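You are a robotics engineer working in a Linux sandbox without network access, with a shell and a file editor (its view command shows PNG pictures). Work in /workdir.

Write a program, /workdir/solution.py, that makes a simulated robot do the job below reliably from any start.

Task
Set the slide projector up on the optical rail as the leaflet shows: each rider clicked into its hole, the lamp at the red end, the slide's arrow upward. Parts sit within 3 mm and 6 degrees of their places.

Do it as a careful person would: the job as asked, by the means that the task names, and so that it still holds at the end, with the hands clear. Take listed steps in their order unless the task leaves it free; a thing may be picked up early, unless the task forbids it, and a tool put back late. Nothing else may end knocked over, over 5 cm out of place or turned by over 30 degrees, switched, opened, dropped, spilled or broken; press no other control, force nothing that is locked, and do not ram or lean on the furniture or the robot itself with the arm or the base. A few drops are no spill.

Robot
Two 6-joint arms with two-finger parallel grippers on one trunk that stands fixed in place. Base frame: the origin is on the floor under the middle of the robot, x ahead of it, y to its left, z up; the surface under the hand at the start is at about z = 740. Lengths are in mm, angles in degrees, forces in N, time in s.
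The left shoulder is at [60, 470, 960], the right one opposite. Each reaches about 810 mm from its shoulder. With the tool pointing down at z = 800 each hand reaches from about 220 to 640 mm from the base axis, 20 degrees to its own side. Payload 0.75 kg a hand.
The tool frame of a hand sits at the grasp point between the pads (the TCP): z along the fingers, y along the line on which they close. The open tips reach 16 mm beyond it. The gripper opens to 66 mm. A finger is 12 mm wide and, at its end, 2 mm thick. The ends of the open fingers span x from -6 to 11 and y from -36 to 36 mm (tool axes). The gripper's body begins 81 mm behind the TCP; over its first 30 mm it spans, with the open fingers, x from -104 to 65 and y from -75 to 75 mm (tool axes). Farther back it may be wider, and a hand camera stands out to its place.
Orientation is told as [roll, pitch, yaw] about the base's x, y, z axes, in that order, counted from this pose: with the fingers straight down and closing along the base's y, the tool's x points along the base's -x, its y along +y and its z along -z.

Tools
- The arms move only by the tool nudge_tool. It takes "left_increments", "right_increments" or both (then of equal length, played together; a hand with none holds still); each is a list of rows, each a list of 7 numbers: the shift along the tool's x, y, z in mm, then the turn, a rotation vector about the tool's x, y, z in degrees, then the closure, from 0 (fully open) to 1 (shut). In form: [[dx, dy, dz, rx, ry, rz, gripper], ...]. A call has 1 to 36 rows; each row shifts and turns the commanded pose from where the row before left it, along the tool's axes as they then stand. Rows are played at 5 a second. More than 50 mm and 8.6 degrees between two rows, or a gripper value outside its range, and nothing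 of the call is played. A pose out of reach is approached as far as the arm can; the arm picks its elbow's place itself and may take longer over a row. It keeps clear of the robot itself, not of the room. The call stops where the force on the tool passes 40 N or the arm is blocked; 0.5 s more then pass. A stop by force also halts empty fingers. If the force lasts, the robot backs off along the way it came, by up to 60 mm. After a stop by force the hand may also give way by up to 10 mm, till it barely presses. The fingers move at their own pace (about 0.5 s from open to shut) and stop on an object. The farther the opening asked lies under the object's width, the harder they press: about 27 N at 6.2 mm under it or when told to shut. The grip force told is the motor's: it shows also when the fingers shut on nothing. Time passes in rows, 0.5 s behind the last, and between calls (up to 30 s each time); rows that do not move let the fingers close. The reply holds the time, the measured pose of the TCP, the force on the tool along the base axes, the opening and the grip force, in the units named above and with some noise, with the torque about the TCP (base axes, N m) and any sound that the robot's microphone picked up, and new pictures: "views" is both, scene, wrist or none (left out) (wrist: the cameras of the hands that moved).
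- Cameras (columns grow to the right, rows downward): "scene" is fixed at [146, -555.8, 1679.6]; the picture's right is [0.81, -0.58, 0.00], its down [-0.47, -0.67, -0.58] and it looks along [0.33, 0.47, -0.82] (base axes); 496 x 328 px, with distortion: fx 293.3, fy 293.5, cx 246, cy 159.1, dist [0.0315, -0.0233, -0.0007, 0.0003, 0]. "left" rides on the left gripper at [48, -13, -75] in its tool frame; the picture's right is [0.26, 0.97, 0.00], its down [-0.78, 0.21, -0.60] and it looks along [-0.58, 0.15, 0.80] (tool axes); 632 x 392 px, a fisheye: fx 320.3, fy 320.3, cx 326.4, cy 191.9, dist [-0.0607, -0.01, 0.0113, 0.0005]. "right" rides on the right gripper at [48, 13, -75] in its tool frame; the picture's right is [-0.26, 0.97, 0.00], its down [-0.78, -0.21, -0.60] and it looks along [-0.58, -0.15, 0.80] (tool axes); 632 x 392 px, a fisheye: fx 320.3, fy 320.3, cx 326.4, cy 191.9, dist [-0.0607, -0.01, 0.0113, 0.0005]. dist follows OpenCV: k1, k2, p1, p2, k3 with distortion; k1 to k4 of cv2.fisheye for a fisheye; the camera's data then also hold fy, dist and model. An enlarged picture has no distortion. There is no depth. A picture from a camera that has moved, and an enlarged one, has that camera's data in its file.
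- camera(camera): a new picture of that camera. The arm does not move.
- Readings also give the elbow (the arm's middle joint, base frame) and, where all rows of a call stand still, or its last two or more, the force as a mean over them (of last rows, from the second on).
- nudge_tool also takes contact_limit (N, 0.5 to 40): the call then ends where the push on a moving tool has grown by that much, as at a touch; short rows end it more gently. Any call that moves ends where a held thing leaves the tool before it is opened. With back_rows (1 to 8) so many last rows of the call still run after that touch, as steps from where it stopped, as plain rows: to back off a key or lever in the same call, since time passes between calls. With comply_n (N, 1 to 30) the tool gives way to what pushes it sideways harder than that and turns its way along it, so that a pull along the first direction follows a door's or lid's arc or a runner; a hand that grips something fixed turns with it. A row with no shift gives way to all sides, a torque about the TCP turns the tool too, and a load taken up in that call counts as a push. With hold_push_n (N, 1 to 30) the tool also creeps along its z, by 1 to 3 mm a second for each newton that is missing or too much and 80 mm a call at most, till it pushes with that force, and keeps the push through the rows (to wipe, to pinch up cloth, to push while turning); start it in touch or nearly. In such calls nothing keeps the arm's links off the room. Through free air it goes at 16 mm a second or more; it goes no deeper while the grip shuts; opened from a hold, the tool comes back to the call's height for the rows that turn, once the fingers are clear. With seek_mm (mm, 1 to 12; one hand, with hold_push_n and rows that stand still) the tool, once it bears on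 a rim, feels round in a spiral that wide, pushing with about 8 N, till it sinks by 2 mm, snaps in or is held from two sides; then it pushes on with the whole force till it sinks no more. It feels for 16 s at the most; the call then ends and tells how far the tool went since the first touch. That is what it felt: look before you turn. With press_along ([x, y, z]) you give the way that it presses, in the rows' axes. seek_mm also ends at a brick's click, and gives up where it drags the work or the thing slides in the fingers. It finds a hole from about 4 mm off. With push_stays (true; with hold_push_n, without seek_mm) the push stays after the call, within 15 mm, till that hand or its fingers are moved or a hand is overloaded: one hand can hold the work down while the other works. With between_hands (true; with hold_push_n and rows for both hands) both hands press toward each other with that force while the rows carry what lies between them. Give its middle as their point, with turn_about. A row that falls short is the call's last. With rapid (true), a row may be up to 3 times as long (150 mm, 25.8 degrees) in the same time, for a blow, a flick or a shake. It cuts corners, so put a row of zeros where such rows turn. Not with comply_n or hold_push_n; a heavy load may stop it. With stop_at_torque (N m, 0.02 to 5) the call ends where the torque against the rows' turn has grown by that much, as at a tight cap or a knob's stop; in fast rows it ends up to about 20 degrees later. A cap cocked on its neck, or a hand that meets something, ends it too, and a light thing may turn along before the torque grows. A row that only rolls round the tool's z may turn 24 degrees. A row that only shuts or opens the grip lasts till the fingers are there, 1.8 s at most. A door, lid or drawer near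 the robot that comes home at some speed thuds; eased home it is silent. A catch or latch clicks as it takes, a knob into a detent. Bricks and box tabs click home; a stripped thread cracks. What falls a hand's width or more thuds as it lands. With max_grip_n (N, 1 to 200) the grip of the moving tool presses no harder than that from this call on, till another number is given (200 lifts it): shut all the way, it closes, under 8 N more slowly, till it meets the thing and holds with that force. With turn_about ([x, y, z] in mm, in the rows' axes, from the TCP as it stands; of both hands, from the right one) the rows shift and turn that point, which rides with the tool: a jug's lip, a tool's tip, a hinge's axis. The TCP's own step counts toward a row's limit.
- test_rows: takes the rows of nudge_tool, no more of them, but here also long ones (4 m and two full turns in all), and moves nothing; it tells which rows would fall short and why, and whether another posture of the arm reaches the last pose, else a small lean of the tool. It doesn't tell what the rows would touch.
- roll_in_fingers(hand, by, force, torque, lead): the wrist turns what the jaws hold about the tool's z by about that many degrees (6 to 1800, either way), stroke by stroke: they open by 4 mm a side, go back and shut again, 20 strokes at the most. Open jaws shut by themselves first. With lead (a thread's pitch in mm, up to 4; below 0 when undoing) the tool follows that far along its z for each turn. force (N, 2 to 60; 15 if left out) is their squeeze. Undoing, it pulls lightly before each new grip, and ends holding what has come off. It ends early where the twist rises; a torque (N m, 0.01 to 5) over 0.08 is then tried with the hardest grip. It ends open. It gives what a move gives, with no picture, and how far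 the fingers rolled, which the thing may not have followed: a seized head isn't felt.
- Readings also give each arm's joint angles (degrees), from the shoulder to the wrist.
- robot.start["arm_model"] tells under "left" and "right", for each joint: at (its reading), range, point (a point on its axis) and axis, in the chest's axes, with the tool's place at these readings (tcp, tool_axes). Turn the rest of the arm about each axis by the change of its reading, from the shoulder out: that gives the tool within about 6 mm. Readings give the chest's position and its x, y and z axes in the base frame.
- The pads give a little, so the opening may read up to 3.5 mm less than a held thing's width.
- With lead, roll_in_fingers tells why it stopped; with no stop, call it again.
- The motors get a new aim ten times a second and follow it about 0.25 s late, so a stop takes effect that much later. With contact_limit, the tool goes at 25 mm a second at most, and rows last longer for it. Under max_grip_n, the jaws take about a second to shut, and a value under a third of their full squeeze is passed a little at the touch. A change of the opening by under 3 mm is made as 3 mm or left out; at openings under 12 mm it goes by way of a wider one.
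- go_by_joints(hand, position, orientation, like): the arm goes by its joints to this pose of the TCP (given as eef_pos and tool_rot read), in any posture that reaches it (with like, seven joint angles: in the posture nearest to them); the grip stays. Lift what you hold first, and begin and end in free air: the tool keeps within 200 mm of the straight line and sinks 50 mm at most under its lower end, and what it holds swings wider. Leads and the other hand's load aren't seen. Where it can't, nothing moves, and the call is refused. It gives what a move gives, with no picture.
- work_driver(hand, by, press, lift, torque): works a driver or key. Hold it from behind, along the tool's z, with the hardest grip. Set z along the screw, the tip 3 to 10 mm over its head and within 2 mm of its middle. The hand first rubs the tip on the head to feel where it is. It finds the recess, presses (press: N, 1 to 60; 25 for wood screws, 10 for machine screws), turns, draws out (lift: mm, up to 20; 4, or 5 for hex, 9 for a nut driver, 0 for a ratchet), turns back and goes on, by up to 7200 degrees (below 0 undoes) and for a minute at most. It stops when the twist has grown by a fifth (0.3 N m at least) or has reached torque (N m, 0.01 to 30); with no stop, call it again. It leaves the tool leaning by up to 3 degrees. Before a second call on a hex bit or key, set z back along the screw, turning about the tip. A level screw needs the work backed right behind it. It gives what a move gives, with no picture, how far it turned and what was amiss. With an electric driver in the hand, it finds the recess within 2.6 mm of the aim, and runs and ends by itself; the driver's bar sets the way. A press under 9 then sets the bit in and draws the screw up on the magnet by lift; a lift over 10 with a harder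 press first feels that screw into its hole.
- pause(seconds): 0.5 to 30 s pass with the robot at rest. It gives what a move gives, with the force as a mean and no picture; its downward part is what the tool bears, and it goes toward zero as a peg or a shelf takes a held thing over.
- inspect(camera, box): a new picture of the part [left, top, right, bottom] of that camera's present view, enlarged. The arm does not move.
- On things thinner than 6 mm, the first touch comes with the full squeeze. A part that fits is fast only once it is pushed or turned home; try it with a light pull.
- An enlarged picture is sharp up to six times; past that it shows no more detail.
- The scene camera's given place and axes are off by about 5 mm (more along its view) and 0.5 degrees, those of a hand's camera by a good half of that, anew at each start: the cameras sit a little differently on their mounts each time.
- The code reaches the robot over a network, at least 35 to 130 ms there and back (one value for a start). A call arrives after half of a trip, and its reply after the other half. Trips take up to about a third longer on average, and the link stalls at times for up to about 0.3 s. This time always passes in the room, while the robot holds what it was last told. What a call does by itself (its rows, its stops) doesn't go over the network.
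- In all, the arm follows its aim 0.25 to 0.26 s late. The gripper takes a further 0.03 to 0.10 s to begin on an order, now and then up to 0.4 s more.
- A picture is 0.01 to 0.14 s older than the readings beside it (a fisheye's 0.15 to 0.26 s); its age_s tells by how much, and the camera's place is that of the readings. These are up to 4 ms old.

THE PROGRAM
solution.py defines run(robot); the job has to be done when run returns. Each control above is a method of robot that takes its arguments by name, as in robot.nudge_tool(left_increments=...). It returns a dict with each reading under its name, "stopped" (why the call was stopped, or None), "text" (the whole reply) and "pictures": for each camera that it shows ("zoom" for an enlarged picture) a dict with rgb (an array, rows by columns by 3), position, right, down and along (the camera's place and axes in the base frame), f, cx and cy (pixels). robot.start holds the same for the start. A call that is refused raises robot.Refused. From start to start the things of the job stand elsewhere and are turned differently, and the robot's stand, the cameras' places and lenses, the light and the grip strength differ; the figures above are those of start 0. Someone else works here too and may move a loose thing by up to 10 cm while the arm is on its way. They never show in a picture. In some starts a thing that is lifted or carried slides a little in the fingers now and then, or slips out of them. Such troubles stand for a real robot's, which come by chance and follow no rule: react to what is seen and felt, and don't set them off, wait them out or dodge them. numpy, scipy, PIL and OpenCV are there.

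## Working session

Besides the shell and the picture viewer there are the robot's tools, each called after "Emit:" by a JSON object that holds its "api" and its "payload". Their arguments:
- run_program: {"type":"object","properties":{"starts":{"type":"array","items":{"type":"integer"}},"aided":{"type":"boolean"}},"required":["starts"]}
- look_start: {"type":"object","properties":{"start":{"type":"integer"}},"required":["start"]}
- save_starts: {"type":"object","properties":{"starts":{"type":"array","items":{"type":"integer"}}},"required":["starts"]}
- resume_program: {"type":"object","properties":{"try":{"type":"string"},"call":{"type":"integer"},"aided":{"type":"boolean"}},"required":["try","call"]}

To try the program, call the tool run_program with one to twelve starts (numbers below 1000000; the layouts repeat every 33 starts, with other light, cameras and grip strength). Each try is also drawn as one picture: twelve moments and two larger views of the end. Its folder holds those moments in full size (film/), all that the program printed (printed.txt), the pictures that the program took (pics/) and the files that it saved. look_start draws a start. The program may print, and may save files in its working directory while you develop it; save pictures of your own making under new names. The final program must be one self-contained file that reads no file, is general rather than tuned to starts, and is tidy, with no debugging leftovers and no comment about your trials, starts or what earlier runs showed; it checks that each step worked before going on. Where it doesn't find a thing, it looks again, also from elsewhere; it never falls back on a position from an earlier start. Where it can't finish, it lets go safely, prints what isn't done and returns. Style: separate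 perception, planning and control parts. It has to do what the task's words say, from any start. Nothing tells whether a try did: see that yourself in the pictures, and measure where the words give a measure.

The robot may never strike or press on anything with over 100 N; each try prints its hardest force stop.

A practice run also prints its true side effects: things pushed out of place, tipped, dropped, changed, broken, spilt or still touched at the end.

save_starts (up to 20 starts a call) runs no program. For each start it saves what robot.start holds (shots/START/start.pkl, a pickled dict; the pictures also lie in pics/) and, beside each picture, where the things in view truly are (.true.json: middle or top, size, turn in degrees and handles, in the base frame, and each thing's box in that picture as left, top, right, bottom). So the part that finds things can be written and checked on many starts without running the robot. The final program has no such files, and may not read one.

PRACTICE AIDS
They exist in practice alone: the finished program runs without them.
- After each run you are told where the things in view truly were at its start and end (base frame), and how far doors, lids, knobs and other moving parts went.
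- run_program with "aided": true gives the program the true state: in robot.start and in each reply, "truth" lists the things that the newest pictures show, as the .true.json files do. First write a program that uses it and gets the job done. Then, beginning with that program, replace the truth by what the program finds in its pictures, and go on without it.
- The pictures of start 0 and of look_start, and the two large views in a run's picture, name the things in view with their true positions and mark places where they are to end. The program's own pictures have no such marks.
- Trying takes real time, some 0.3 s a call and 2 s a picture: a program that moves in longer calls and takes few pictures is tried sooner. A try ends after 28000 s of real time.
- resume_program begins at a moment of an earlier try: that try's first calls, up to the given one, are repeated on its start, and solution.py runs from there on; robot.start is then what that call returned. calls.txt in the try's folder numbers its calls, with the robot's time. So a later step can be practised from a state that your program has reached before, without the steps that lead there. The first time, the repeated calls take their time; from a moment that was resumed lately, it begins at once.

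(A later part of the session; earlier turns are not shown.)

```bash
cd /workdir && cat src/60_arm.py src/50_plan.py; cat dev/hooks.py
```

```text
# =============================================================================
# Control: moving the arms
# =============================================================================

class Trouble(Exception):
    """A step did not work out."""


class Link:
    """The line to the robot. Keeps the latest readings."""

    def __init__(self, robot):
        self.robot = robot
        self.readings = robot.start

    def call(self, tool, **arguments):
        try:
            reply = getattr(self.robot, tool)(**arguments)
        except self.robot.Refused as refusal:
            raise Trouble(f"{tool} was refused: {refusal}") from refusal
        if "left_eef_pos" in reply:
            self.readings = reply
        return reply


class Arm:
    """One arm. Poses are true ones: the readings, corrected by the joints' calibrated offsets."""

    STIFFNESS = np.array([1.5, 4.5, 4.5, 0.85, 2.0, 0.3])

    def __init__(self, link, name):
        self.link, self.name = link, name
        start = link.robot.start
        self.links = Kinematics(start["arm_model"][name], np.array(start["chest position"]))
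        self.side = np.sign(self.links.shoulder[1])
        self.offsets = np.zeros(6)
        self.aim = self.joints
        self.closure = 0.0
        self.heard_click = False
        self.sag = np.zeros(6)
        self.slack = np.array([0.1, 0.8, 0.42])
        self.eye = Eye(self)

    def reading(self, key):
        return self.link.readings[f"{self.name}_{key}"]

    @property
    def read_pose(self):
        rotation = Rotation.from_euler("xyz", self.reading("tool_rot"), degrees=True).as_matrix()
        return pose(rotation @ DOWN, self.reading("eef_pos"))

    @property
    def joints(self):
        return self.links.solve(self.read_pose)

    @property
    def pose(self):
        return self.links.forward(self.joints + self.offsets)

    @property
    def opening(self):
        return self.reading("grip_width")

    @property
    def push(self):
        return self.reading("ft_force")[2]

    @property
    def touches(self):
        return self.push > 5.5

    def joints_for(self, frame):
        return self.links.solve(frame) - self.offsets

    def usual_sag(self, joints):
        """By how much the aim has to differ from these joint angles to bear the arm's own weight."""
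        reach = length(self.links.wrist(self.links.forward(joints))[:2])
        return np.array([0, 0.6 - reach / 278, -0.4, 0, 0, 0])

    def rows_through(self, aims, pace):
        """Rows that take the aim through these joint angles, by at most pace mm a row."""
        rows = []
        for aim in aims:
            for count in itertools.count(max(1, int(np.ceil(abs(aim - self.aim).max() / 12)))):
                frames = self.links.forward(np.linspace(self.aim, aim, count + 1))
                steps = np.array([step_between(a, b) for a, b in zip(frames, frames[1:])])
                if length(steps[:, :3]).max() <= pace and length(steps[:, 3:]).max() <= min(8.4, 1 + pace / 4):
                    break
            rows += [[*step, self.closure] for step in steps.tolist()]
            self.aim = np.array(aim)
        return rows

    def play(self, rows, rest=0):
        rows = rows + [[0.0] * 6 + [self.closure]] * rest
        for first in range(0, len(rows), 36):
            reply = self.link.call("nudge_tool", **{f"{self.name}_increments": rows[first:first + 36]})
            self.heard_click |= "snap" in reply["text"] or "click" in reply["text"]
            if reply["stopped"] or "out of reach" in reply["text"]:
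                self.anchor()
                raise Trouble(f"the {self.name} arm fell short of its aim: {reply['stopped'] or 'out of reach'}")

    def set_fingers(self, opening):
        closure = float(np.clip(1 - opening / FULL_OPENING, 0, 1))
        if closure != self.closure:
            self.closure = closure
            self.play([], rest=2)

    def anchor(self):
        """Orders the very pose that the arm is read at, so that its aim is known."""
        self.aim, self.sag = self.joints, np.zeros(6)
        self.link.call("go_by_joints", hand=self.name, position=self.reading("eef_pos"),
                       orientation=self.reading("tool_rot"), like=self.reading("joint angles"))

    def travel(self, frames, pace=45.0, rest=0):
        """Moves through these poses, straight in joint space, each big joint led by its slack."""
        stations, aims = [self.joints] + [self.joints_for(frame) for frame in frames], []
        for start, end in zip(stations, stations[1:]):
            lead = np.r_[np.clip((end - start)[:3] / 0.3, -1, 1) * self.slack, 0, 0, 0]
            aims += [joints + self.usual_sag(joints) + lead for joints in ([end] if aims else [start, end])]
        self.sag = self.usual_sag(stations[-1])
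        self.play(self.rows_through(aims, pace), rest)
        self.note_lag(stations[-2])

    def inch(self, point, target, weights=(1, 1, 0.3), rest=0):
        """One short shift that takes a point of the tool to the target.

        The three big joints stick till their aim leads them by their slack, while the wrist follows at once.
        """
        joints = self.joints
        lead = (self.aim - joints - self.sag)[:3]
        to_aims = np.linalg.pinv(self.links.jacobian(self.aim))[:, :3]
        to_point = self.links.jacobian(joints + self.offsets, point)[:3] * np.array(weights)[:, None]
        wanted = (target - apply(self.pose, point)) * weights

        def attempt(ways):
            response = (to_point * [*abs(ways), 1, 1, 1]) @ to_aims
            missing = wanted + to_point[:, :3] @ (abs(ways) * (ways * self.slack - lead))
            move = np.linalg.solve(response.T @ response + 1e-3 * np.eye(3), response.T @ missing)
            change = to_aims @ move
            swallowed = np.clip(lead + change[:3], -self.slack, self.slack) - lead
            change[:3] -= swallowed
            doubt = 0.15 * to_point[:, :3] * swallowed * (abs(change[:3]) > 1e-6)
            return np.sum((to_point @ change - wanted) ** 2) + np.sum(doubt ** 2) + 1e-3 * move @ move, move

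        attempts = [attempt(np.array(ways)) for ways in itertools.product((-1, 0, 1), repeat=3)]
        move = min(attempts, key=lambda entry: entry[0])[1]
        aimed = self.links.forward(self.aim)
        count = int(length(move) // 14) + 1
        self.aim = self.links.solve(shift(*move) @ aimed)
        self.play([[*(move @ aimed[:3, :3] / count).tolist(), 0.0, 0.0, 0.0, self.closure]] * count, rest)
        self.note_lag(joints, lead)

    def note_lag(self, joints_before, lead_before=None):
        """Works out where in its slack each big joint stands, and learns the slack when a joint turns round."""
        gap, moved = (self.aim - self.joints)[:3], (self.joints - joints_before)[:3]
        ways = np.sign(moved) * (abs(moved) > [0.06, 0.1, 0.15])
        lead = gap - self.sag[:3]
        if lead_before is not None:
            surplus = np.where(ways != 0, ways * lead - self.slack, np.maximum(abs(lead) - self.slack, 0))
            self.slack = np.clip(self.slack + 0.15 * np.clip(surplus, -0.4, 0.4) * (lead * lead_before < 0), 0.03, 1.3)
        self.sag[:3] = gap - np.where(ways != 0, ways * self.slack, np.clip(lead, -self.slack, self.slack))

    def lean(self, force, point):
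        """Pushes straight down with a point of the tool, by aiming the soft joints past where they stand."""
        joints = self.joints
        give = -force * np.degrees(self.links.jacobian(joints + self.offsets, point)[2]) / 1000 / self.STIFFNESS
        self.sag = self.usual_sag(joints)
        self.play(self.rows_through([joints + self.sag + share * give for share in (0.8, 1)], 8))
# =============================================================================
# Planning: grasps, routes, stops on the way, and the rail's place
# =============================================================================

FINE = Grid(2.0)
STAND_OFF = 45.0
HOVER = 15.0


class Obstacles:
    """Height maps of the scene, grown by several margins."""

    MARGINS = ((2, 0.3), (6, 2), (12, 5), (18, 12), (26, 20))
    TRUNK = np.select([length(abs(FINE.places) - (60, 470)) < 105, FINE.places[..., 0] < 178], [935, 832]).astype("f4")

    def __init__(self, scene, without=None):
        ground = scene.ground
        heights = np.maximum(GROUND.at(ground.heights, FINE.places), self.TRUNK)
        boxes = [box for shape, frame in scene.solids(without, with_lost=True) for box in apply(frame, shape.corners)]
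        for box in sorted(boxes, key=lambda box: box[:, 2].max()):
            FINE.paint(heights, box, box[:, 2].max())
        self.layers = np.dstack([cv2.dilate(heights, FINE.disc(radius)) + rise for radius, rise in self.MARGINS])
        self.unknown = ground.table + np.minimum(1.5 * depth_in(ground.strange), 260)
        self.table = ground.table

    def cost(self, frames, opening):
        """For each tool pose: 0 in the clear, more near things, infinite where the gripper would touch them."""
        skin = gripper_skin(opening)
        tiers = 2 * (skin[:, 2:] < -15) + np.arange(3)
        costs = []
        for batch in np.array_split(frames, len(frames) // 2000 + 1):
            points = skin @ batch[:, :3, :3].swapaxes(1, 2) + batch[:, None, :3, 3]
            tops = np.take_along_axis(FINE.at(self.layers, points), tiers[None], 2)
            depths = (tops - points[..., 2:]).max(1)
            doubt = np.maximum((GROUND.at(self.unknown, points) - points[..., 2]).max(1), 0) / 20
            costs.append(np.where(depths[:, 0] > 0, np.inf, np.clip(depths[:, 1:] / 4, 0, 1) @ [1.2, 0.4] + doubt))
        return np.concatenate(costs)

    def lift(self, points):
        """How far these points must rise to pass safely over everything."""
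        tops = np.maximum(FINE.at(self.layers, points)[:, -1], GROUND.at(self.unknown, points))
        return max((np.maximum(tops + 12, self.table + 62) - points[:, 2]).max(), 0)


def nearest_arm(arms, place):
    return min(arms, key=lambda arm: length(place[:2] - arm.links.shoulder[:2]))


def route(arm, obstacles, end, skin):
    """Tool poses that lead to the end pose, with these points of the tool above all obstacles."""
    links = arm.links
    first, last = links.solve(arm.pose), links.solve(end)
    frames = links.forward(np.linspace(first, last, 2 + int((abs(last - first) / [3, 4, 5, 7, 7, 7]).max())))
    heights = np.array([frame[2, 3] + obstacles.lift(apply(frame, skin)) for frame in frames])
    frames[:, 2, 3] = np.minimum(np.maximum.accumulate(heights), np.maximum.accumulate(heights[::-1])[::-1])
    return [*links.pulled_in(frames), end]


def viewpoint(arm, obstacles, target, bearing, tilt, distance):
    """A tool pose from which the camera sees the target, about from this side and at this slant."""
    mount, outward = arm.eye.mount[:3, 3], heading(target - arm.links.shoulder)
    frames, costs = [], []
    for way, slant, aside in itertools.product(range(-90, 91, 15), range(-10, 41, 10), (15, 25, 35, 45)):
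        rotation = turn(EZ * (outward + way)) @ turn(-EY * slant) @ DOWN
        ray = turn(unit(np.cross(mount, EZ)) * aside) @ EZ
        frames.append(pose(rotation, target - rotation @ (mount + distance * ray)))
        costs.append(((way - bearing) / 25) ** 2 + ((slant - tilt) / 12) ** 2 + ((aside - 22) / 18) ** 2
                     + max(slant + aside - 60, 0) + max(target[2] + 150 - frames[-1][2, 3], 0))
    frames = np.array(frames)
    costs += np.minimum(arm.links.strain(frames) + (3 * obstacles.cost(frames, FULL_OPENING) if obstacles else 0), 1e3)
    return arm.links.pulled_in(frames[costs.argmin()])


def tool_pose(across, along, point, contact):
    """The pose of a tool that closes across and points along these directions, with its contact at the point."""
    return pose(np.column_stack([np.cross(across, along), across, along]), point) @ shift(*-np.array(contact))


@cache
def grasps(shape, pinch):
    """The tool poses (part's frame) at which only the pads touch the part."""
    tips = finger_skin([0], opening_for(pinch.width) - 4, 4, 1.5)
    openings = (pinch.width + 1, opening_for(pinch.width))
    skin = np.vstack([finger_skin(range(0, 64, 4), opening, 7, 1.5) for opening in openings]
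                     + [tips - EZ * back for back in range(-1, 60, 4)])
    frames = [tool_pose(across, turn(pinch.axis * angle) @ np.roll(pinch.axis, 1), pinch.point, PAD)
              for across in (pinch.axis, -pinch.axis) for angle in np.arange(0, 360, 7.5)]
    return [frame for frame in frames if shape.distance(apply(frame, skin)).min() > 0]


class Hold:
    """A way to hold or press a part: the arm, the pinch, and the poses of the tool and the leading foot on the part."""

    def __init__(self, part, arm, pinch, grasp):
        self.part, self.arm, self.pinch, self.grasp, self.width = part, arm, pinch, grasp, pinch.width
        self.foot = spin()

    @property
    def cost(self):
        return self.pinch.cost + self.part.setbacks[self.arm, self.pinch]


class Stop:
    """A pose at which a part can be let go, on the table or twisted so in a seat, and the price of halting there."""

    def __init__(self, frame, price, seat=None, twist=None):
        self.frame, self.price, self.seat, self.twist = frame, price, seat, twist


def holds_of(part, arms):
    return [Hold(part, arm, pinch, grasp) for arm in arms for pinch in part.kind.pinches
            for grasp in grasps(part.kind.shape, pinch)]


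def hold_costs(holds, frames, obstacles):
    """For each pose of the part and each hold, how hard it is to take or leave the part there."""
    columns = []
    for (arm, pinch), group in itertools.groupby(holds, key=lambda hold: (hold.arm, hold.pinch)):
        group = list(group)
        tools = np.array(frames)[:, None] @ np.array([hold.grasp for hold in group])
        slant = angle_between(tools[..., :3, 2], -EZ)
        costs = np.where(slant < 95, (slant / 50) ** 4 + (tools[..., 2, 0] + 0.25) ** 2, np.inf)
        opening, shut = opening_for(pinch.width), pinch.width - 2
        for term in (lambda frames: arm.links.strain(frames) / 2,
                     lambda frames: arm.links.strain(shift(z=group[0].part.kind.entry + 15) @ frames) / 2,
                     lambda frames: np.maximum(obstacles.cost(frames, opening), obstacles.cost(frames, shut)),
                     lambda frames: obstacles.cost(frames @ shift(z=-0.6 * STAND_OFF), opening) / 3):
            live = costs < 15
            costs[live] += term(tools[live])
            costs[~live] = np.inf
        columns.append(costs)
    return np.hstack(columns)


def stop_costs(holds, stops, obstacles, rise=0):
    """The hold costs for letting go this far above these stops. The hand's camera has to see a seat under the part."""
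    costs = rise / 2 + hold_costs(holds, [shift(z=rise) @ stop.frame for stop in stops], obstacles)
    backs = np.linalg.inv([hold.grasp @ hold.arm.eye.mount for hold in holds])
    for row, stop in zip(costs, stops):
        if stop.seat:
            mouth = (inverse(stop.twist) @ shift(z=-HOVER - 10))[:, 3]
            margin = holds[0].arm.eye.lens.project(backs[:, :3] @ mouth)[:, 1]
            row += np.where(margin < 5, np.inf, np.maximum(40 - margin, 0) / 20)
    return costs


def seat_stops(scene, part):
    return [Stop(scene.rail.frame @ seat.frame @ twist, 4, seat, twist) for seat, twist in scene.openings(part)]


def table_stops(scene, part, arms, keep_clear=None):
    """Poses at which the part can lie on free, level spots within easy reach."""
    ground, shape = scene.ground, part.kind.shape
    free = ground.top & (ground.strange == 0) & (ground.plain | (ground.boards == 0))
    free &= clear_of(box for other, frame in scene.solids(part) for box in apply(frame, other.corners)) > 0
    if keep_clear is not None:
        free &= ~keep_clear
    room = np.minimum(depth_in(free), 10 + depth_in(ground.boards) + depth_in(ground.boards == 0))
    cramp = np.maximum(shape.radius + 30 - room, 0) + np.where(room < 0.8 * shape.radius + 8, np.inf, 0)
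    cramp += np.maximum(110 - depth_in(ground.top), 0)
    stretches = [abs(length(GROUND.places - arm.links.shoulder[:2]) - 470) / 5 for arm in arms]
    stops = []
    for stretch in 2 * [np.maximum(*stretches), *stretches]:
        cell = np.unravel_index((cramp + stretch).argmin(), GROUND.size)
        if np.isfinite(cramp[cell]):
            for side, yaw in itertools.product(part.kind.sides, range(0, 360, 30)):
                frame = lay(shape, turn(EZ * yaw) @ face_down(side), GROUND.places[cell], ground.heights[cell])
                stops.append(Stop(frame, 7 if part.kind.fixture and side[2] else 2.5))
            cramp[length(GROUND.places - GROUND.places[cell]) < 70] = np.inf
    return stops


class Leg:
    """One carry of a part, and the cost of the whole way that it begins."""

    def __init__(self, cost, hold, stop):
        self.cost, self.hold, self.stop = cost, hold, stop


def plan_carry(scene, part, arms, goals, held=None):
    """The first leg of the cheapest way to one of the goals, by stops at which the grasp is changed."""
    if not goals:
        return Leg(np.inf, held, None)
    obstacles, holds = Obstacles(scene, part), holds_of(part, arms)
    hold_prices = np.array([hold.cost for hold in holds])
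    first_holds = [held] if held else holds
    taking = np.zeros(1) if held else hold_prices + hold_costs(holds, [part.frame], obstacles)[0]
    stops, costs = goals, stop_costs(holds, goals, obstacles)
    to_go = np.array([angle_apart(part.frame, goal.frame) / 180 for goal in goals])
    to_go *= 1.5 if part.kind.fixture else 0.2

    def best_leg():
        leaving = np.min([stop_costs([held], stops, obstacles, rise) for rise in (0, 3, 6)], 0) if held else costs
        totals = taking + leaving + to_go[:, None]
        row, column = np.unravel_index(totals.argmin(), totals.shape)
        return Leg(totals[row, column], first_holds[column], stops[row])

    leg = best_leg()
    if leg.cost > taking.min() + (costs + hold_prices + to_go[:, None]).min() + 2.5:
        halts = table_stops(scene, part, arms) + ([] if part.kind is RIDER else seat_stops(scene, part))
        stops, costs = goals + halts, np.vstack([costs, stop_costs(holds, halts, obstacles)])
        to_go = np.r_[to_go, np.full(len(halts), np.inf)]
        prices = np.array([stop.price for stop in stops])
        for _ in range(4):
            to_go = np.minimum(to_go, prices + (costs + hold_prices + (costs + to_go[:, None]).min(0)).min(1))
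        leg = best_leg()
    return leg


def plan_press(scene, part, arms):
    """The easiest way to set the fingertips on the crown of a part that is in its seat."""
    crown, holds = part.kind.crown, []
    for arm, across, slant in itertools.product(arms, (crown.axis, -crown.axis), (-22, -11, 0, 11, 22)):
        stance = tool_pose(across, turn(across * slant) @ -EZ, crown.point, FINGERTIP + np.sign(slant) * 4.8 * EX)
        holds.append(Hold(part, arm, crown, inverse(part.twist) @ stance))
    costs = hold_costs(holds, [part.frame], Obstacles(scene, part))[0]
    strains = [hold.arm.links.strain(part.frame @ hold.grasp) for hold in holds]
    return holds[np.argmin(np.minimum(costs, 20) + np.minimum(strains, 50))]


def next_probe(misses):
    """Where to aim next in a seat's mouth, given the spots at which the part did not go in (nan: says nothing)."""
    spots = np.stack(np.meshgrid(*2 * [np.linspace(-4, 4, 33)]), -1)
    odds = np.exp(-0.5 * (length(spots) / 1.3) ** 2)
    for miss in misses:
        odds *= 1 - 0.85 / (1 + (np.nanmax(abs(spots - miss), axis=-1) / 1.2) ** 6)
    return spots.reshape(-1, 2)[cv2.GaussianBlur(odds, (0, 0), 3.5).argmax()]


# ---- dev hooks ----
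import pickle as _pk, time as _tm, traceback as _tb
np.set_printoptions(precision=1, suppress=True, linewidth=200)
_S = {'n': 0, 'calls': 0, 't0': _tm.time(), 'link': None, 'log': [], 'depth': 0}
def _p(*a): print('[%4d %4.0fs r%4.0f]' % (_S['calls'], _S['link'].readings['time_s'] if _S['link'] else 0, _tm.time() - _S['t0']), *a, flush=True, file=_S['f'])
def _wrap(cls, name, before=None, after=None):
    g = globals(); f = getattr(cls, name) if cls else g[name]
    def w(*a, **k):
        if before: before(*a, **k)
        r = f(*a, **k)
        if after: after(r, *a, **k)
        return r
    setattr(cls, name, w) if cls else g.__setitem__(name, w)
def _call(r, link, tool, **k):
    _S['calls'] += 1; _S['link'] = link
    if r.get('truth'): _S['truth'] = r['truth']
    for l in r['text'].split('\n'):
        if l.startswith('heard'): _p('   ', l[:100])
    if r.get('stopped'): _p('    STOP', str(r['stopped'])[:90], *[(h, r[h + '_joint angles'], r[h + '_eef_pos'], r[h + '_ft_force']) for h in ('left', 'right') if h + '_increments' in k])
    if _tm.time() - _S['t0'] > 4000 or link.readings['time_s'] > 2000 or _S.get('troubles', 0) > 14: raise SystemExit('WATCHDOG')
_wrap(Link, 'call', after=_call)
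def _view(r, v, data, eye):
    v.number = _S['calls']; v.items = []
    _S['log'].append(('view', v.number, eye.arm.name, {a: b for a, b in eye.arm.link.readings.items() if a.startswith(('left', 'right'))}, {a: b for a, b in data.items() if a != 'rgb'}, eye.arm.offsets.copy(), eye.grey))
_wrap(View, '__init__', after=_view)
def _name(shape): return next((k.name for k in (RAIL, RIDER, LAMP, HOLDER, SCREEN, FILTER, CONDENSER, SLIDE, OBJECTIVE) if k.shape is shape), 'assembly')
def _draw(v, shape, frame, others=()):
    B = inverse(v.camera); _, px, n, sp = visible_edges(v, shape, B @ frame, [(s, B @ f) for s, f in others])
    _S['log'].append(('draw', v.number, px.astype(np.float32), (n[:, ::-1] * [-1, 1] * np.maximum(sp[:, None] * .2, .5)).astype(np.float32)))
def _match(f, v, shape, frame, spread, others=()):
    k = next((k for k in (RAIL, RIDER, LAMP, HOLDER, SCREEN, FILTER, CONDENSER, SLIDE, OBJECTIVE) if k.shape is shape), None)
    _p('    match #%d %s sup %.2f n %d' % (v.number, _name(shape), f.support, f.count), 'col %.2f' % colour_share(v, k, f.frame, others) if k else '', step_between(frame, f.frame)); _draw(v, shape, f.frame, others)
    _S['log'].append(('match', v.number, k.name if k else (shape.low, shape.high, shape.edges.astype(np.float32)), frame, spread, [(s.low, s.high, g) for s, g in others], f.frame, f.support))
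_wrap(View, 'match', after=_match)
def _rec(r, v, kind, place, *a):
    _p('  recognise #%d %s %.2f' % (v.number, kind.name, r[0]), apply(r[1], kind.shape.middle), 'tilt %.0f' % angle_between(r[1][:3, 2], EZ)); _draw(v, kind.shape, r[1])
_wrap(None, 'recognise', after=_rec)
def _hold(h, F): T = F @ h.grasp; return '%s pinch %d slant %.0f q %s' % (h.arm.name, (h.part.kind.pinches + [h.pinch]).index(h.pinch), -np.sign(T[2, 0]) * angle_between(T[:3, 2], -EZ), np.rint(h.arm.links.solve(T)).astype(int))
def _plan(l, scene, part, arms, goals, held=None):
    if l.stop is None: return _p('plan', part.kind.name, 'no goals')
    _p('plan', part.kind.name, part.middle, 'held' if held else '', '%.1f' % l.cost, _hold(l.hold, part.frame), '->', l.stop.seat.name if l.stop.seat else l.stop.frame[:3, 3], '' if l.stop in goals else 'HALT', _hold(l.hold, l.stop.frame))
_wrap(None, 'plan_carry', after=_plan)
_wrap(RailPlanner, 'next_move', after=lambda m, p: _p('railplan', p.start, 'berth', p.berth(), *([] if m is None else ['to', m[1][-1][:2, 3], round(heading(m[1][-1][:3, 0])), _hold(m[0], m[1][0]), _hold(m[0], m[1][-1]), [b.middle for b in m[2]]])))
_wrap(Handler, 'grip', after=lambda r, h, hold: _p('  gripped %.1f' % hold.arm.opening, 'pad', apply(hold.grasp, PAD)))
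def _miss(h, goal): a = h.mover.hold.arm; return apply(a.pose, h.tip) - goal, 'F', np.array(a.reading('ft_force'))
_wrap(Fitter, 'offer', after=lambda r, h, goal, entry, slope: _p('  offer', 'IN' if h.height_over(goal) < entry - 2.5 else 'MISS', *_miss(h, goal), 'spot', r - goal))
_wrap(None, 'next_probe', after=lambda r, m: m and _p('  probe', r, np.array(m).tolist()))
_wrap(Fitter, 'press', before=lambda f, h: _p('press', h.part.seat.name, 'gap %.1f' % h.part.gap, _hold(h, h.part.frame)))
_wrap(Scout, 'is_in_seat', after=lambda r, s, a, p: _p('  audit', p.seat.name, r, 'LEANS' * bool(p.leans)))
_wrap(Fitter, 'push_home', after=lambda r, h, goal: _p('  home', r, *_miss(h, goal)))
_wrap(Fitter, 'confirm', after=lambda r, h, arm, part: _p('SEATED', part.seat.name, 'gap %.1f' % part.gap, 'clicked' * part.clicked))
_wrap(Arm, 'inch', after=lambda r, a, pt, tg, *x, **k: _p('      inch z%.1f' % tg[2], apply(a.pose, pt) - tg, 'F', np.array(a.reading('ft_force'))))
def _tr(r, a, frames, pace=45, rest=0):
    _S['log'].append(('travel', _S['calls'], a.name, a.aim.copy(), a.joints, a.joints_for(frames[-1]), a.joints_for(frames[-2]) if len(frames) > 1 else _S['q0'], a.closure))
    _p('      travel', a.pose[:3, 3] - frames[-1][:3, 3], '%.1f' % length(step_between(a.pose, frames[-1])[3:]), 'slack', a.slack.round(2).tolist())
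_wrap(Arm, 'travel', before=lambda a, *x, **k: _S.__setitem__('q0', a.joints), after=_tr)
_wrap(Arm, 'set_fingers', after=lambda r, a, o: _p('      fingers %.0f -> %.1f' % (o, a.opening)))
def _ti(self, *a):
    Exception.__init__(self, *a); _S['troubles'] = _S.get('troubles', 0) + 1; _p('TROUBLE', *a)
Trouble.__init__ = _ti
_wrap(Scene, 'put', after=lambda r, s, part, frame, *a: _p('PUT', part.kind.name, apply(frame, part.kind.shape.middle), 'tilt %.0f' % angle_between(frame[:3, 2], EZ), *([part.seat.name, step_between(part.frame, frame), 'gap %.1f' % part.gap] if part.seat else [])))
_wrap(Arm, 'lean', after=lambda r, a, fs, pt, *x, **k: _p('      lean', fs, apply(a.pose, pt), 'F', np.array(a.reading('ft_force'))))
def _surveyed(r, s):
    _p('surveyed', [a.offsets for a in s.arms], '%.1f' % s.calibration.table, 'lost', [p.kind.name for p in s.scene.parts if p.lost])
    _pk.dump((vars(s.scene.ground), s.scene.rail.frame, [None if p.lost else p.frame for p in s.scene.parts], [(a.offsets, a.eye.grey) for a in s.arms]), open('scene.pkl', 'wb'))
_wrap(Scout, 'survey', after=_surveyed)
_persist = Builder.persist
def _per(self, step, *a):
    def st(*a):
        try: return step(*a)
        except (ValueError, cv2.error): _p('ERROR', _tb.format_exc()); _S['troubles'] = _S.get('troubles', 0) + 2; raise
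    return _persist(self, st, *a)
Builder.persist = _per
_run = run
def run(robot):
    _S['f'] = open('dbg.txt', 'w')
    try: _run(robot)
    except BaseException: print(_tb.format_exc()[-700:]); _p(_tb.format_exc())
    print('troubles', _S.get('troubles', 0), 'calls', _S['calls'])
    _S['f'].close()
    _pk.dump((robot.start, _S['log']), open('log.pkl', 'wb'))
```

```bash
cd /workdir/dev && grep -n "TROUBLE\|STOP\|heard\|^\[.*\] plan\|SEATED\|press\|audit" ../runs/027_start188/dbg.txt | cut -c1-230
```

```text
95:[  81  157s r 222] plan rider [ 438.  -159.8  763.4]  0.2 right pinch 0 slant 0 q [ 40  41  83   0  56 -32] -> [ 528.  -516.   737.4]  right pinch 0 slant 23 q [-15  36  97  32  45 -97]
112:[  96  179s r 242] plan rider [ 437.5 -158.8  790.3] held 0.1 right pinch 0 slant -2 q [ 40  40  79   0  63 -32] -> [ 528.  -516.   737.4]  right pinch 0 slant 23 q [-15  37  97  32  45 -97]
147:[ 124  224s r 292] plan rider [400.8 434.9 766.5]  0.1 left pinch 1 slant -4 q [   8   18  126   -4   32 -147] -> rider at station 1  left pinch 1 slant 15 q [  40   50   62   10   80 -142]
148:[ 124  224s r 292] plan rider [373.9 342.3 760.5]  0.1 left pinch 1 slant 15 q [  14   20  126   26   34 -104] -> rider at station 1  left pinch 1 slant 15 q [  40   50   62   10   80 -142]
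149:[ 124  224s r 293] plan rider [484.7 272.7 769. ]  0.1 left pinch 1 slant 15 q [ 25  30 104   2  31  -6] -> rider at station 1  left pinch 1 slant 15 q [ 48  37  88 -16  46  59]
166:[ 139  246s r 310] plan rider [487.9 271.  795.3] held 0.0 left pinch 1 slant 13 q [ 25  28 101   2  38  -6] -> rider at station 1  left pinch 1 slant 15 q [ 48  37  88 -16  46  60]
167:[ 140  248s r 312]     STOP stopped in row 6 (left hand): the held thing left the tool; the commanded pose is now the  ('left', [31.8, 27.2, 0.0, 96.5, -4.6, 47.2, 10.7], [466.8, 231.3, 835.9], [-0.7, 0.1, -0.3])
168:[ 141  249s r 312] TROUBLE the left arm fell short of its aim: stopped in row 6 (left hand): the held thing left the tool; the commanded pose is now the measured one
177:[ 148  258s r 320] plan rider [400.8 434.9 766.5]  0.1 left pinch 1 slant -4 q [   8   18  126   -4   32 -147] -> rider at station 1  left pinch 1 slant 15 q [  40   50   62   10   80 -142]
178:[ 148  258s r 321] plan rider [373.9 342.3 760.5]  0.1 left pinch 1 slant 15 q [  14   20  126   26   34 -104] -> rider at station 1  left pinch 1 slant 15 q [  40   50   62   10   80 -142]
179:[ 148  258s r 321] plan rider [452.8 246.3 769.3]  0.1 left pinch 1 slant 8 q [ 30  31 101  -1  40   0] -> rider at station 1  left pinch 1 slant 8 q [46 39 82 -7 54 50]
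195:[ 162  274s r 334] plan rider [454.3 246.5 793.6] held 0.0 left pinch 1 slant 6 q [30 29 99  0 46  0] -> rider at station 1  left pinch 1 slant 8 q [46 39 82 -7 53 51]
216:[ 180  292s r 355]     heard: snap
223:[ 184  297s r 360] SEATED rider at station 1 gap 0.9 clicked
224:[ 184  297s r 360] plan rider [400.8 434.9 766.5]  0.4 left pinch 1 slant -4 q [   8   18  126   -4   32 -147] -> rider at station 2  left pinch 1 slant 15 q [ 53  46  70 -15  56  61]
225:[ 184  297s r 361] plan rider [373.9 342.3 760.5]  0.1 left pinch 1 slant 8 q [ 26  22 122 -12  40 119] -> rider at station 2  left pinch 1 slant 7 q [50 49 63 -7 63 54]
240:[ 197  311s r 372] plan rider [373.7 340.9 786.3] held 0.1 left pinch 1 slant 8 q [ 26  19 119  -9  47 117] -> rider at station 2  left pinch 1 slant 8 q [51 50 62 -7 65 55]
259:[ 212  328s r 397]     heard: snap
266:[ 216  332s r 403] SEATED rider at station 2 gap -0.9 clicked
267:[ 216  332s r 403] plan rider [400.8 434.9 766.5]  0.8 left pinch 0 slant -21 q [ 18  17 132 -44  27 -11] -> rider at station 3  left pinch 0 slant -8 q [ 50  57  48   5  70 139]
283:[ 230  348s r 417] plan rider [403.9 435.  793.4] held 0.4 left pinch 0 slant -20 q [ 17  14 130 -35  33 -21] -> rider at station 3  left pinch 0 slant -8 q [ 50  56  50   5  68 139]
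301:[ 245  367s r 444]     heard: snap
308:[ 249  372s r 451] SEATED rider at station 3 gap -0.8 clicked
309:[ 249  372s r 451] plan rider [ 566.5 -225.4  768.5]  0.2 right pinch 0 slant 15 q [ 25  45  76   5  45 -17] -> rider at station 4  right pinch 0 slant 15 q [ 44  44  74  14  52 -55]
310:[ 249  372s r 451] plan rider [ 529.  -517.2  759.6]  0.1 right pinch 1 slant 8 q [-5 35 96 -5 43 28] -> rider at station 4  right pinch 1 slant 8 q [49 47 67 -6 61 51]
330:[ 267  396s r 470] plan rider [ 527.6 -519.3  784.7] held 0.1 right pinch 1 slant 6 q [-5 33 94 -4 49 27] -> rider at station 4  right pinch 1 slant 7 q [49 48 66 -6 62 52]
347:[ 281  414s r 494]     heard: snap
354:[ 285  419s r 500] SEATED rider at station 4 gap 0.4 clicked
355:[ 285  419s r 500] plan rider [ 566.5 -225.4  768.5]  0.2 right pinch 0 slant 15 q [ 25  45  76   5  45 -17] -> rider at station 5  right pinch 0 slant 15 q [ 35  34  94  18  45 -68]
369:[ 298  434s r 512]     STOP stopped in row 1 (right hand): the held thing left the tool; the commanded pose is now the ('right', [25.5, 43.6, 0.0, 73.1, 4.5, 49.2, -19.2], [566.5, -214.8, 808.5], [2.1, 0.4, 0.5])
370:[ 299  435s r 513] TROUBLE the right arm fell short of its aim: stopped in row 1 (right hand): the held thing left the tool; the commanded pose is now the measured one
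379:[ 306  444s r 521] plan rider [ 567.  -224.8  768.3]  0.2 right pinch 0 slant 15 q [ 25  45  76   4  45 -15] -> rider at station 5  right pinch 0 slant 15 q [ 35  34  94  18  45 -68]
395:[ 320  458s r 535] plan rider [ 566.6 -223.6  793.7] held 0.1 right pinch 0 slant 14 q [ 25  43  73   4  50 -14] -> rider at station 5  right pinch 0 slant 15 q [ 35  34  94  18  45 -68]
412:[ 334  472s r 561]     heard: snap
419:[ 338  477s r 569] SEATED rider at station 5 gap 1.1 clicked
420:[ 338  477s r 571] plan lamp [780.3 313.7 766.1]  inf left pinch 0 slant -90 q [  6  91  11  64 153  61] -> lamp at station 1  left pinch 0 slant -0 q [  43  106   23 -180  129 -134]
421:[ 338  477s r 571] plan lamp [780.3 313.7 766.1]  inf left pinch 0 slant -90 q [  6  91  11  64 153  61] -> lamp at station 1  left pinch 0 slant -0 q [  43  106   23 -180  129 -134]
422:[ 338  477s r 571] plan lamp [780.3 313.7 766.1]  inf left pinch 0 slant -90 q [  6  91  11  64 153  61] -> lamp at station 1  left pinch 0 slant -0 q [  43  106   23 -180  129 -134]
423:[ 338  477s r 572] plan lamp [780.3 313.7 766.1]  inf left pinch 0 slant -90 q [  6  91  11  64 153  61] -> lamp at station 1  left pinch 0 slant -0 q [  43  106   23 -180  129 -134]
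424:[ 338  477s r 572] plan holder [655.8 342.2 785.5]  0.1 left pinch 0 slant 15 q [13 53 57 -3 55 10] -> holder at station 2  left pinch 0 slant 15 q [ 53  43  70 -14  59  60]
425:[ 338  477s r 572] plan holder [650.6 267.2 785.6]  0.2 left pinch 0 slant 15 q [20 57 48 -5 60 18] -> holder at station 2  left pinch 0 slant 15 q [ 53  43  70 -14  59  60]
444:[ 355  502s r 594] plan holder [659.3 342.9 815.9] held 0.0 left pinch 0 slant 14 q [13 53 51 -3 63 10] -> holder at station 2  left pinch 0 slant 14 q [ 53  43  69 -13  60  59]
491:[ 392  539s r 645] SEATED holder at station 2 gap -0.8 
492:[ 392  539s r 645] plan lamp [780.3 313.7 766.1]  inf left pinch 0 slant -90 q [  6  91  11  64 153  61] -> lamp at station 1  left pinch 0 slant -0 q [  43  107   21 -180  128 -134]
493:[ 392  539s r 645] plan lamp [780.3 313.7 766.1]  inf left pinch 0 slant -90 q [  6  91  11  64 153  61] -> lamp at station 1  left pinch 0 slant -0 q [  43  107   21 -180  128 -134]
494:[ 392  539s r 646] plan holder [650.6 267.2 785.6]  2.1 left pinch 2 slant 15 q [ 15  60  38  14  80 -81] -> holder at station 3  left pinch 2 slant 15 q [ 50  45  61  10  63 -42]
510:[ 406  556s r 661] plan holder [653.3 265.4 819. ] held 0.1 left pinch 2 slant 15 q [ 15  60  31  14  86 -80] -> holder at station 3  left pinch 2 slant 15 q [ 50  45  60  11  64 -42]
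536:[ 425  576s r 691] SEATED holder at station 3 gap -0.7 
537:[ 425  576s r 693] plan lamp [780.3 313.7 766.1]  8.8 left pinch 2 slant 53 q [ 23  66  49 -61  36  83] -> lamp at station 1 HALT left pinch 2 slant -38 q [ 31  26 100  49  44  88]
550:[ 437  596s r 709]     STOP stopped in row 3 (left hand): the held thing left the tool; the commanded pose is now the  ('left', [22.6, 63.1, 0.0, 46.6, -55.3, 43.1, 71.0], [738.6, 309.2, 819.4], [-4.4, 2.4, 0.9])
551:[ 438  596s r 709] TROUBLE the left arm fell short of its aim: stopped in row 3 (left hand): the held thing left the tool; the commanded pose is now the measured one
563:[ 447  611s r 724] plan lamp [780.6 309.6 766.9]  8.7 left pinch 2 slant 53 q [ 23  67  47 -60  37  82] -> lamp at station 1 HALT left pinch 2 slant -38 q [ 31  26 100  49  44  88]
577:[ 459  629s r 743] plan lamp [784.3 310.4 800.3] held 5.2 left pinch 2 slant 52 q [ 23  65  45 -53  41  73] -> lamp at station 1 HALT left pinch 2 slant -37 q [ 31  25 101  49  42  88]
603:[ 478  651s r 773] SEATED lamp at station 1 gap 1.1 
604:[ 478  651s r 774] plan lamp [429.  116.6 825.4]  0.2 left pinch 0 slant 8 q [ 46  42  65  -5  78 138] -> lamp at station 1  left pinch 0 slant 8 q [ 42  34  80   6  61 -50]
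618:[ 490  665s r 788] plan lamp [429.9 114.6 853.6] held 0.2 left pinch 0 slant 11 q [ 47  43  58  -8  86 140] -> lamp at station 1  left pinch 0 slant 7 q [ 42  35  78   6  63 -50]
646:[ 511  690s r 824] SEATED lamp at station 1 gap 0.8 
647:[ 511  690s r 824] plan holder [ 655.1 -234.5  785.6]  1.9 right pinch 0 slant 23 q [ 25  56  52 -12  51  32] -> holder at station 4  right pinch 0 slant 23 q [ 54  39  79 -23  51  66]
664:[ 526  710s r 844] plan holder [ 655.5 -233.8  806.9] held 0.6 right pinch 0 slant 22 q [ 25  56  47 -11  58  30] -> holder at station 4  right pinch 0 slant 23 q [ 53  38  80 -23  48  66]
693:[ 547  732s r 883] SEATED holder at station 4 gap -0.4 
694:[ 547  732s r 883] plan screen [ 638.1 -389.5  803.4]  0.1 right pinch 0 slant 8 q [ 8 50 54 -2 69 10] -> screen at station 5  right pinch 0 slant 8 q [42 28 87 -6 59 43]
710:[ 561  749s r 900] plan screen [ 640.8 -389.2  831.8] held 0.0 right pinch 0 slant 6 q [ 8 51 47 -1 76 10] -> screen at station 5  right pinch 0 slant 6 q [40 28 88 -2 58 41]
737:[ 581  770s r 938] SEATED screen at station 5 gap -0.0 
738:[ 581  770s r 939] plan yellow filter [665.9 419.1 771.4]  2.9 left pinch 2 slant 11 q [  2  62  38  11  75 -94] -> yellow filter at station 1  left pinch 2 slant 8 q [ 44  36  72   6  67 -47]
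752:[ 595  792s r 955] TROUBLE the left arm fell short of its aim: out of reach
753:[ 596  794s r 957] plan yellow filter [664.  420.5 781.6] held 1.7 left pinch 2 slant 8 q [  3  70  19   8  90 -91] -> yellow filter at station 1  left pinch 2 slant 8 q [ 44  36  72   6  67 -47]
774:[ 608  808s r 978] TROUBLE the yellow filter does not sit in the fingers as it should
775:[ 609  810s r 981] plan yellow filter [429.   96.5 875.2] held 3.1 left pinch 2 slant 9 q [ 44  32  73   4  68 -45] -> yellow filter at station 1  left pinch 2 slant 8 q [ 44  35  74   5  64 -46]
780:[ 611  812s r 987] TROUBLE the lamp is not where it was
806:[ 624  845s r1033]   audit lamp at station 1 False 
808:[ 625  845s r1034]   audit holder at station 4 True 
810:[ 626  845s r1036]   audit holder at station 3 True 
812:[ 627  845s r1037]   audit holder at station 2 True 
814:[ 628  845s r1038]   audit screen at station 5 True 
821:[ 631  853s r1050]   audit lamp at station 1 False 
829:[ 635  867s r1073]   audit lamp at station 1 False 
836:[ 638  876s r1088]   audit lamp at station 1 False 
843:[ 641  882s r1103]   audit lamp at station 1 False 
886:[ 688  981s r1197] plan blue lens [ 462.6 -387.3  773.1]  1.4 right pinch 1 slant 23 q [   1   27  108   31   48 -110] -> blue lens at station 2  right pinch 1 slant 22 q [ 50  55  40  16  69 -44]
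900:[ 700  996s r1210] plan blue lens [ 466.4 -386.   800.1] held 1.5 right pinch 1 slant 22 q [   1   25  105   27   54 -104] -> blue lens at station 2  right pinch 1 slant 22 q [ 50  56  38  15  70 -43]
901:[ 702 1002s r1216] TROUBLE the right arm fell short of its aim: out of reach
902:[ 703 1004s r1218] plan blue lens [428.2  53.5 914.2] held 1.5 right pinch 1 slant 21 q [ 51  62  13  13  89 -39] -> blue lens at station 2  right pinch 1 slant 22 q [ 50  56  38  15  70 -43]
934:[ 725 1025s r1248] SEATED blue lens at station 2 gap 1.0 
935:[ 725 1025s r1249] plan slide [ 464.6 -306.3  772.4]  0.4 right pinch 1 slant 15 q [ 15  28 104  21  44 -88] -> slide at station 3  right pinch 1 slant 15 q [ 48  48  50  11  70 -46]
949:[ 737 1040s r1264] plan slide [ 465.2 -306.1  800.5] held 0.4 right pinch 1 slant 14 q [ 16  26 100  18  53 -84] -> slide at station 3  right pinch 1 slant 14 q [ 49  49  48  10  72 -45]
981:[ 759 1064s r1299] SEATED slide at station 3 gap 1.0 
982:[ 759 1064s r1300] plan red lens [ 614.3 -308.7  772.5]  0.3 right pinch 1 slant 15 q [ 11  54  55  16  68 -84] -> red lens at station 4  right pinch 1 slant 15 q [ 44  37  71  12  62 -52]
996:[ 771 1080s r1314] plan red lens [ 615.2 -308.2  801.4] held 0.5 right pinch 1 slant 14 q [ 12  54  49  15  76 -81] -> red lens at station 4  right pinch 1 slant 14 q [ 44  38  70  11  63 -51]
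1029:[ 794 1104s r1349] SEATED red lens at station 4 gap 0.9 
1047:[ 799 1119s r1370]   audit holder at station 4 True 
1049:[ 800 1119s r1371]   audit holder at station 3 True 
1051:[ 801 1119s r1372]   audit holder at station 2 True 
1053:[ 802 1119s r1373]   audit screen at station 5 True 
1055:[ 803 1119s r1374]   audit blue lens at station 2 True 
1057:[ 804 1119s r1375]   audit slide at station 3 True 
1059:[ 805 1119s r1375]   audit red lens at station 4 True 
1091:[ 847 1208s r1451] plan lamp [514.1 182.5 766.6]  15.1 left pinch 3 slant 16 q [ 37  60  44 -11  88 143] -> lamp at station 1 HALT left pinch 3 slant -75 q [  67   42  110 -102   67  -29]
1107:[ 861 1229s r1470] plan lamp [514.7 182.  793.4] held 11.6 left pinch 3 slant 15 q [ 36  59  41  -9  92 141] -> lamp at station 1  left pinch 3 slant -76 q [ 20  42 110 102  68  29]
1134:[ 881 1254s r1510] SEATED lamp at station 1 gap 0.4 
1153:[ 887 1278s r1541]   audit lamp at station 1 False 
1155:[ 888 1278s r1542]   audit holder at station 4 True 
1157:[ 889 1278s r1543]   audit holder at station 3 True 
1159:[ 890 1278s r1543]   audit holder at station 2 True 
1161:[ 891 1278s r1544]   audit screen at station 5 True 
1163:[ 892 1278s r1545]   audit blue lens at station 2 True 
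1165:[ 893 1278s r1546]   audit slide at station 3 True 
1167:[ 894 1278s r1547]   audit red lens at station 4 True 
1174:[ 897 1288s r1557]   audit lamp at station 1 True 
1223:[ 944 1394s r1656]   audit lamp at station 1 False 
1225:[ 945 1394s r1657]   audit holder at station 4 True 
1227:[ 946 1394s r1658]   audit holder at station 3 True 
1229:[ 947 1394s r1659]   audit holder at station 2 True 
1231:[ 948 1394s r1660]   audit screen at station 5 True 
1233:[ 949 1394s r1661]   audit blue lens at station 2 True 
1235:[ 950 1394s r1661]   audit slide at station 3 True 
1237:[ 951 1394s r1662]   audit red lens at station 4 True 
1244:[ 954 1403s r1672]   audit lamp at station 1 True 
1293:[1001 1508s r1768]   audit lamp at station 1 False 
1295:[1002 1508s r1769]   audit holder at station 4 True 
1297:[1003 1508s r1770]   audit holder at station 3 True 
1299:[1004 1508s r1771]   audit holder at station 2 True 
1301:[1005 1508s r1771]   audit screen at station 5 True 
1303:[1006 1508s r1772]   audit blue lens at station 2 True 
1305:[1007 1508s r1773]   audit slide at station 3 True 
1307:[1008 1508s r1774]   audit red lens at station 4 True 
1314:[1011 1517s r1784]   audit lamp at station 1 True 
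```

```bash
cd /workdir && ls runs/027_start188 runs/027_start188/film | head -40; cat runs/027_start188/printed.txt; ls runs/*.png runs/*.txt 2>/dev/null | tail
```

```text
runs/027_start188:
calls.txt
dbg.txt
film
film.png
log.pkl
pics
printed.txt
scene.pkl
solution.py

runs/027_start188/film:
00_0s.png
01_37s.png
02_104s.png
03_163s.png
04_236s.png
05_361s.png
06_495s.png
07_766s.png
08_902s.png
09_1054s.png
10_1310s.png
11_1526s.png
Trying again: the left arm fell short of its aim: stopped in row 6 (left hand): the held thing left the tool; the commanded pose is now the measured one.
Trying again: the right arm fell short of its aim: stopped in row 1 (right hand): the held thing left the tool; the commanded pose is now the measured one.
Trying again: the left arm fell short of its aim: stopped in row 3 (left hand): the held thing left the tool; the commanded pose is now the measured one.
Trying again: the left arm fell short of its aim: out of reach.
Trying again: the yellow filter does not sit in the fingers as it should.
Trying again: the lamp is not where it was.
Trying again: the right arm fell short of its aim: out of reach.
Not done: yellow filter at station 1
troubles 7 calls 1012
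```

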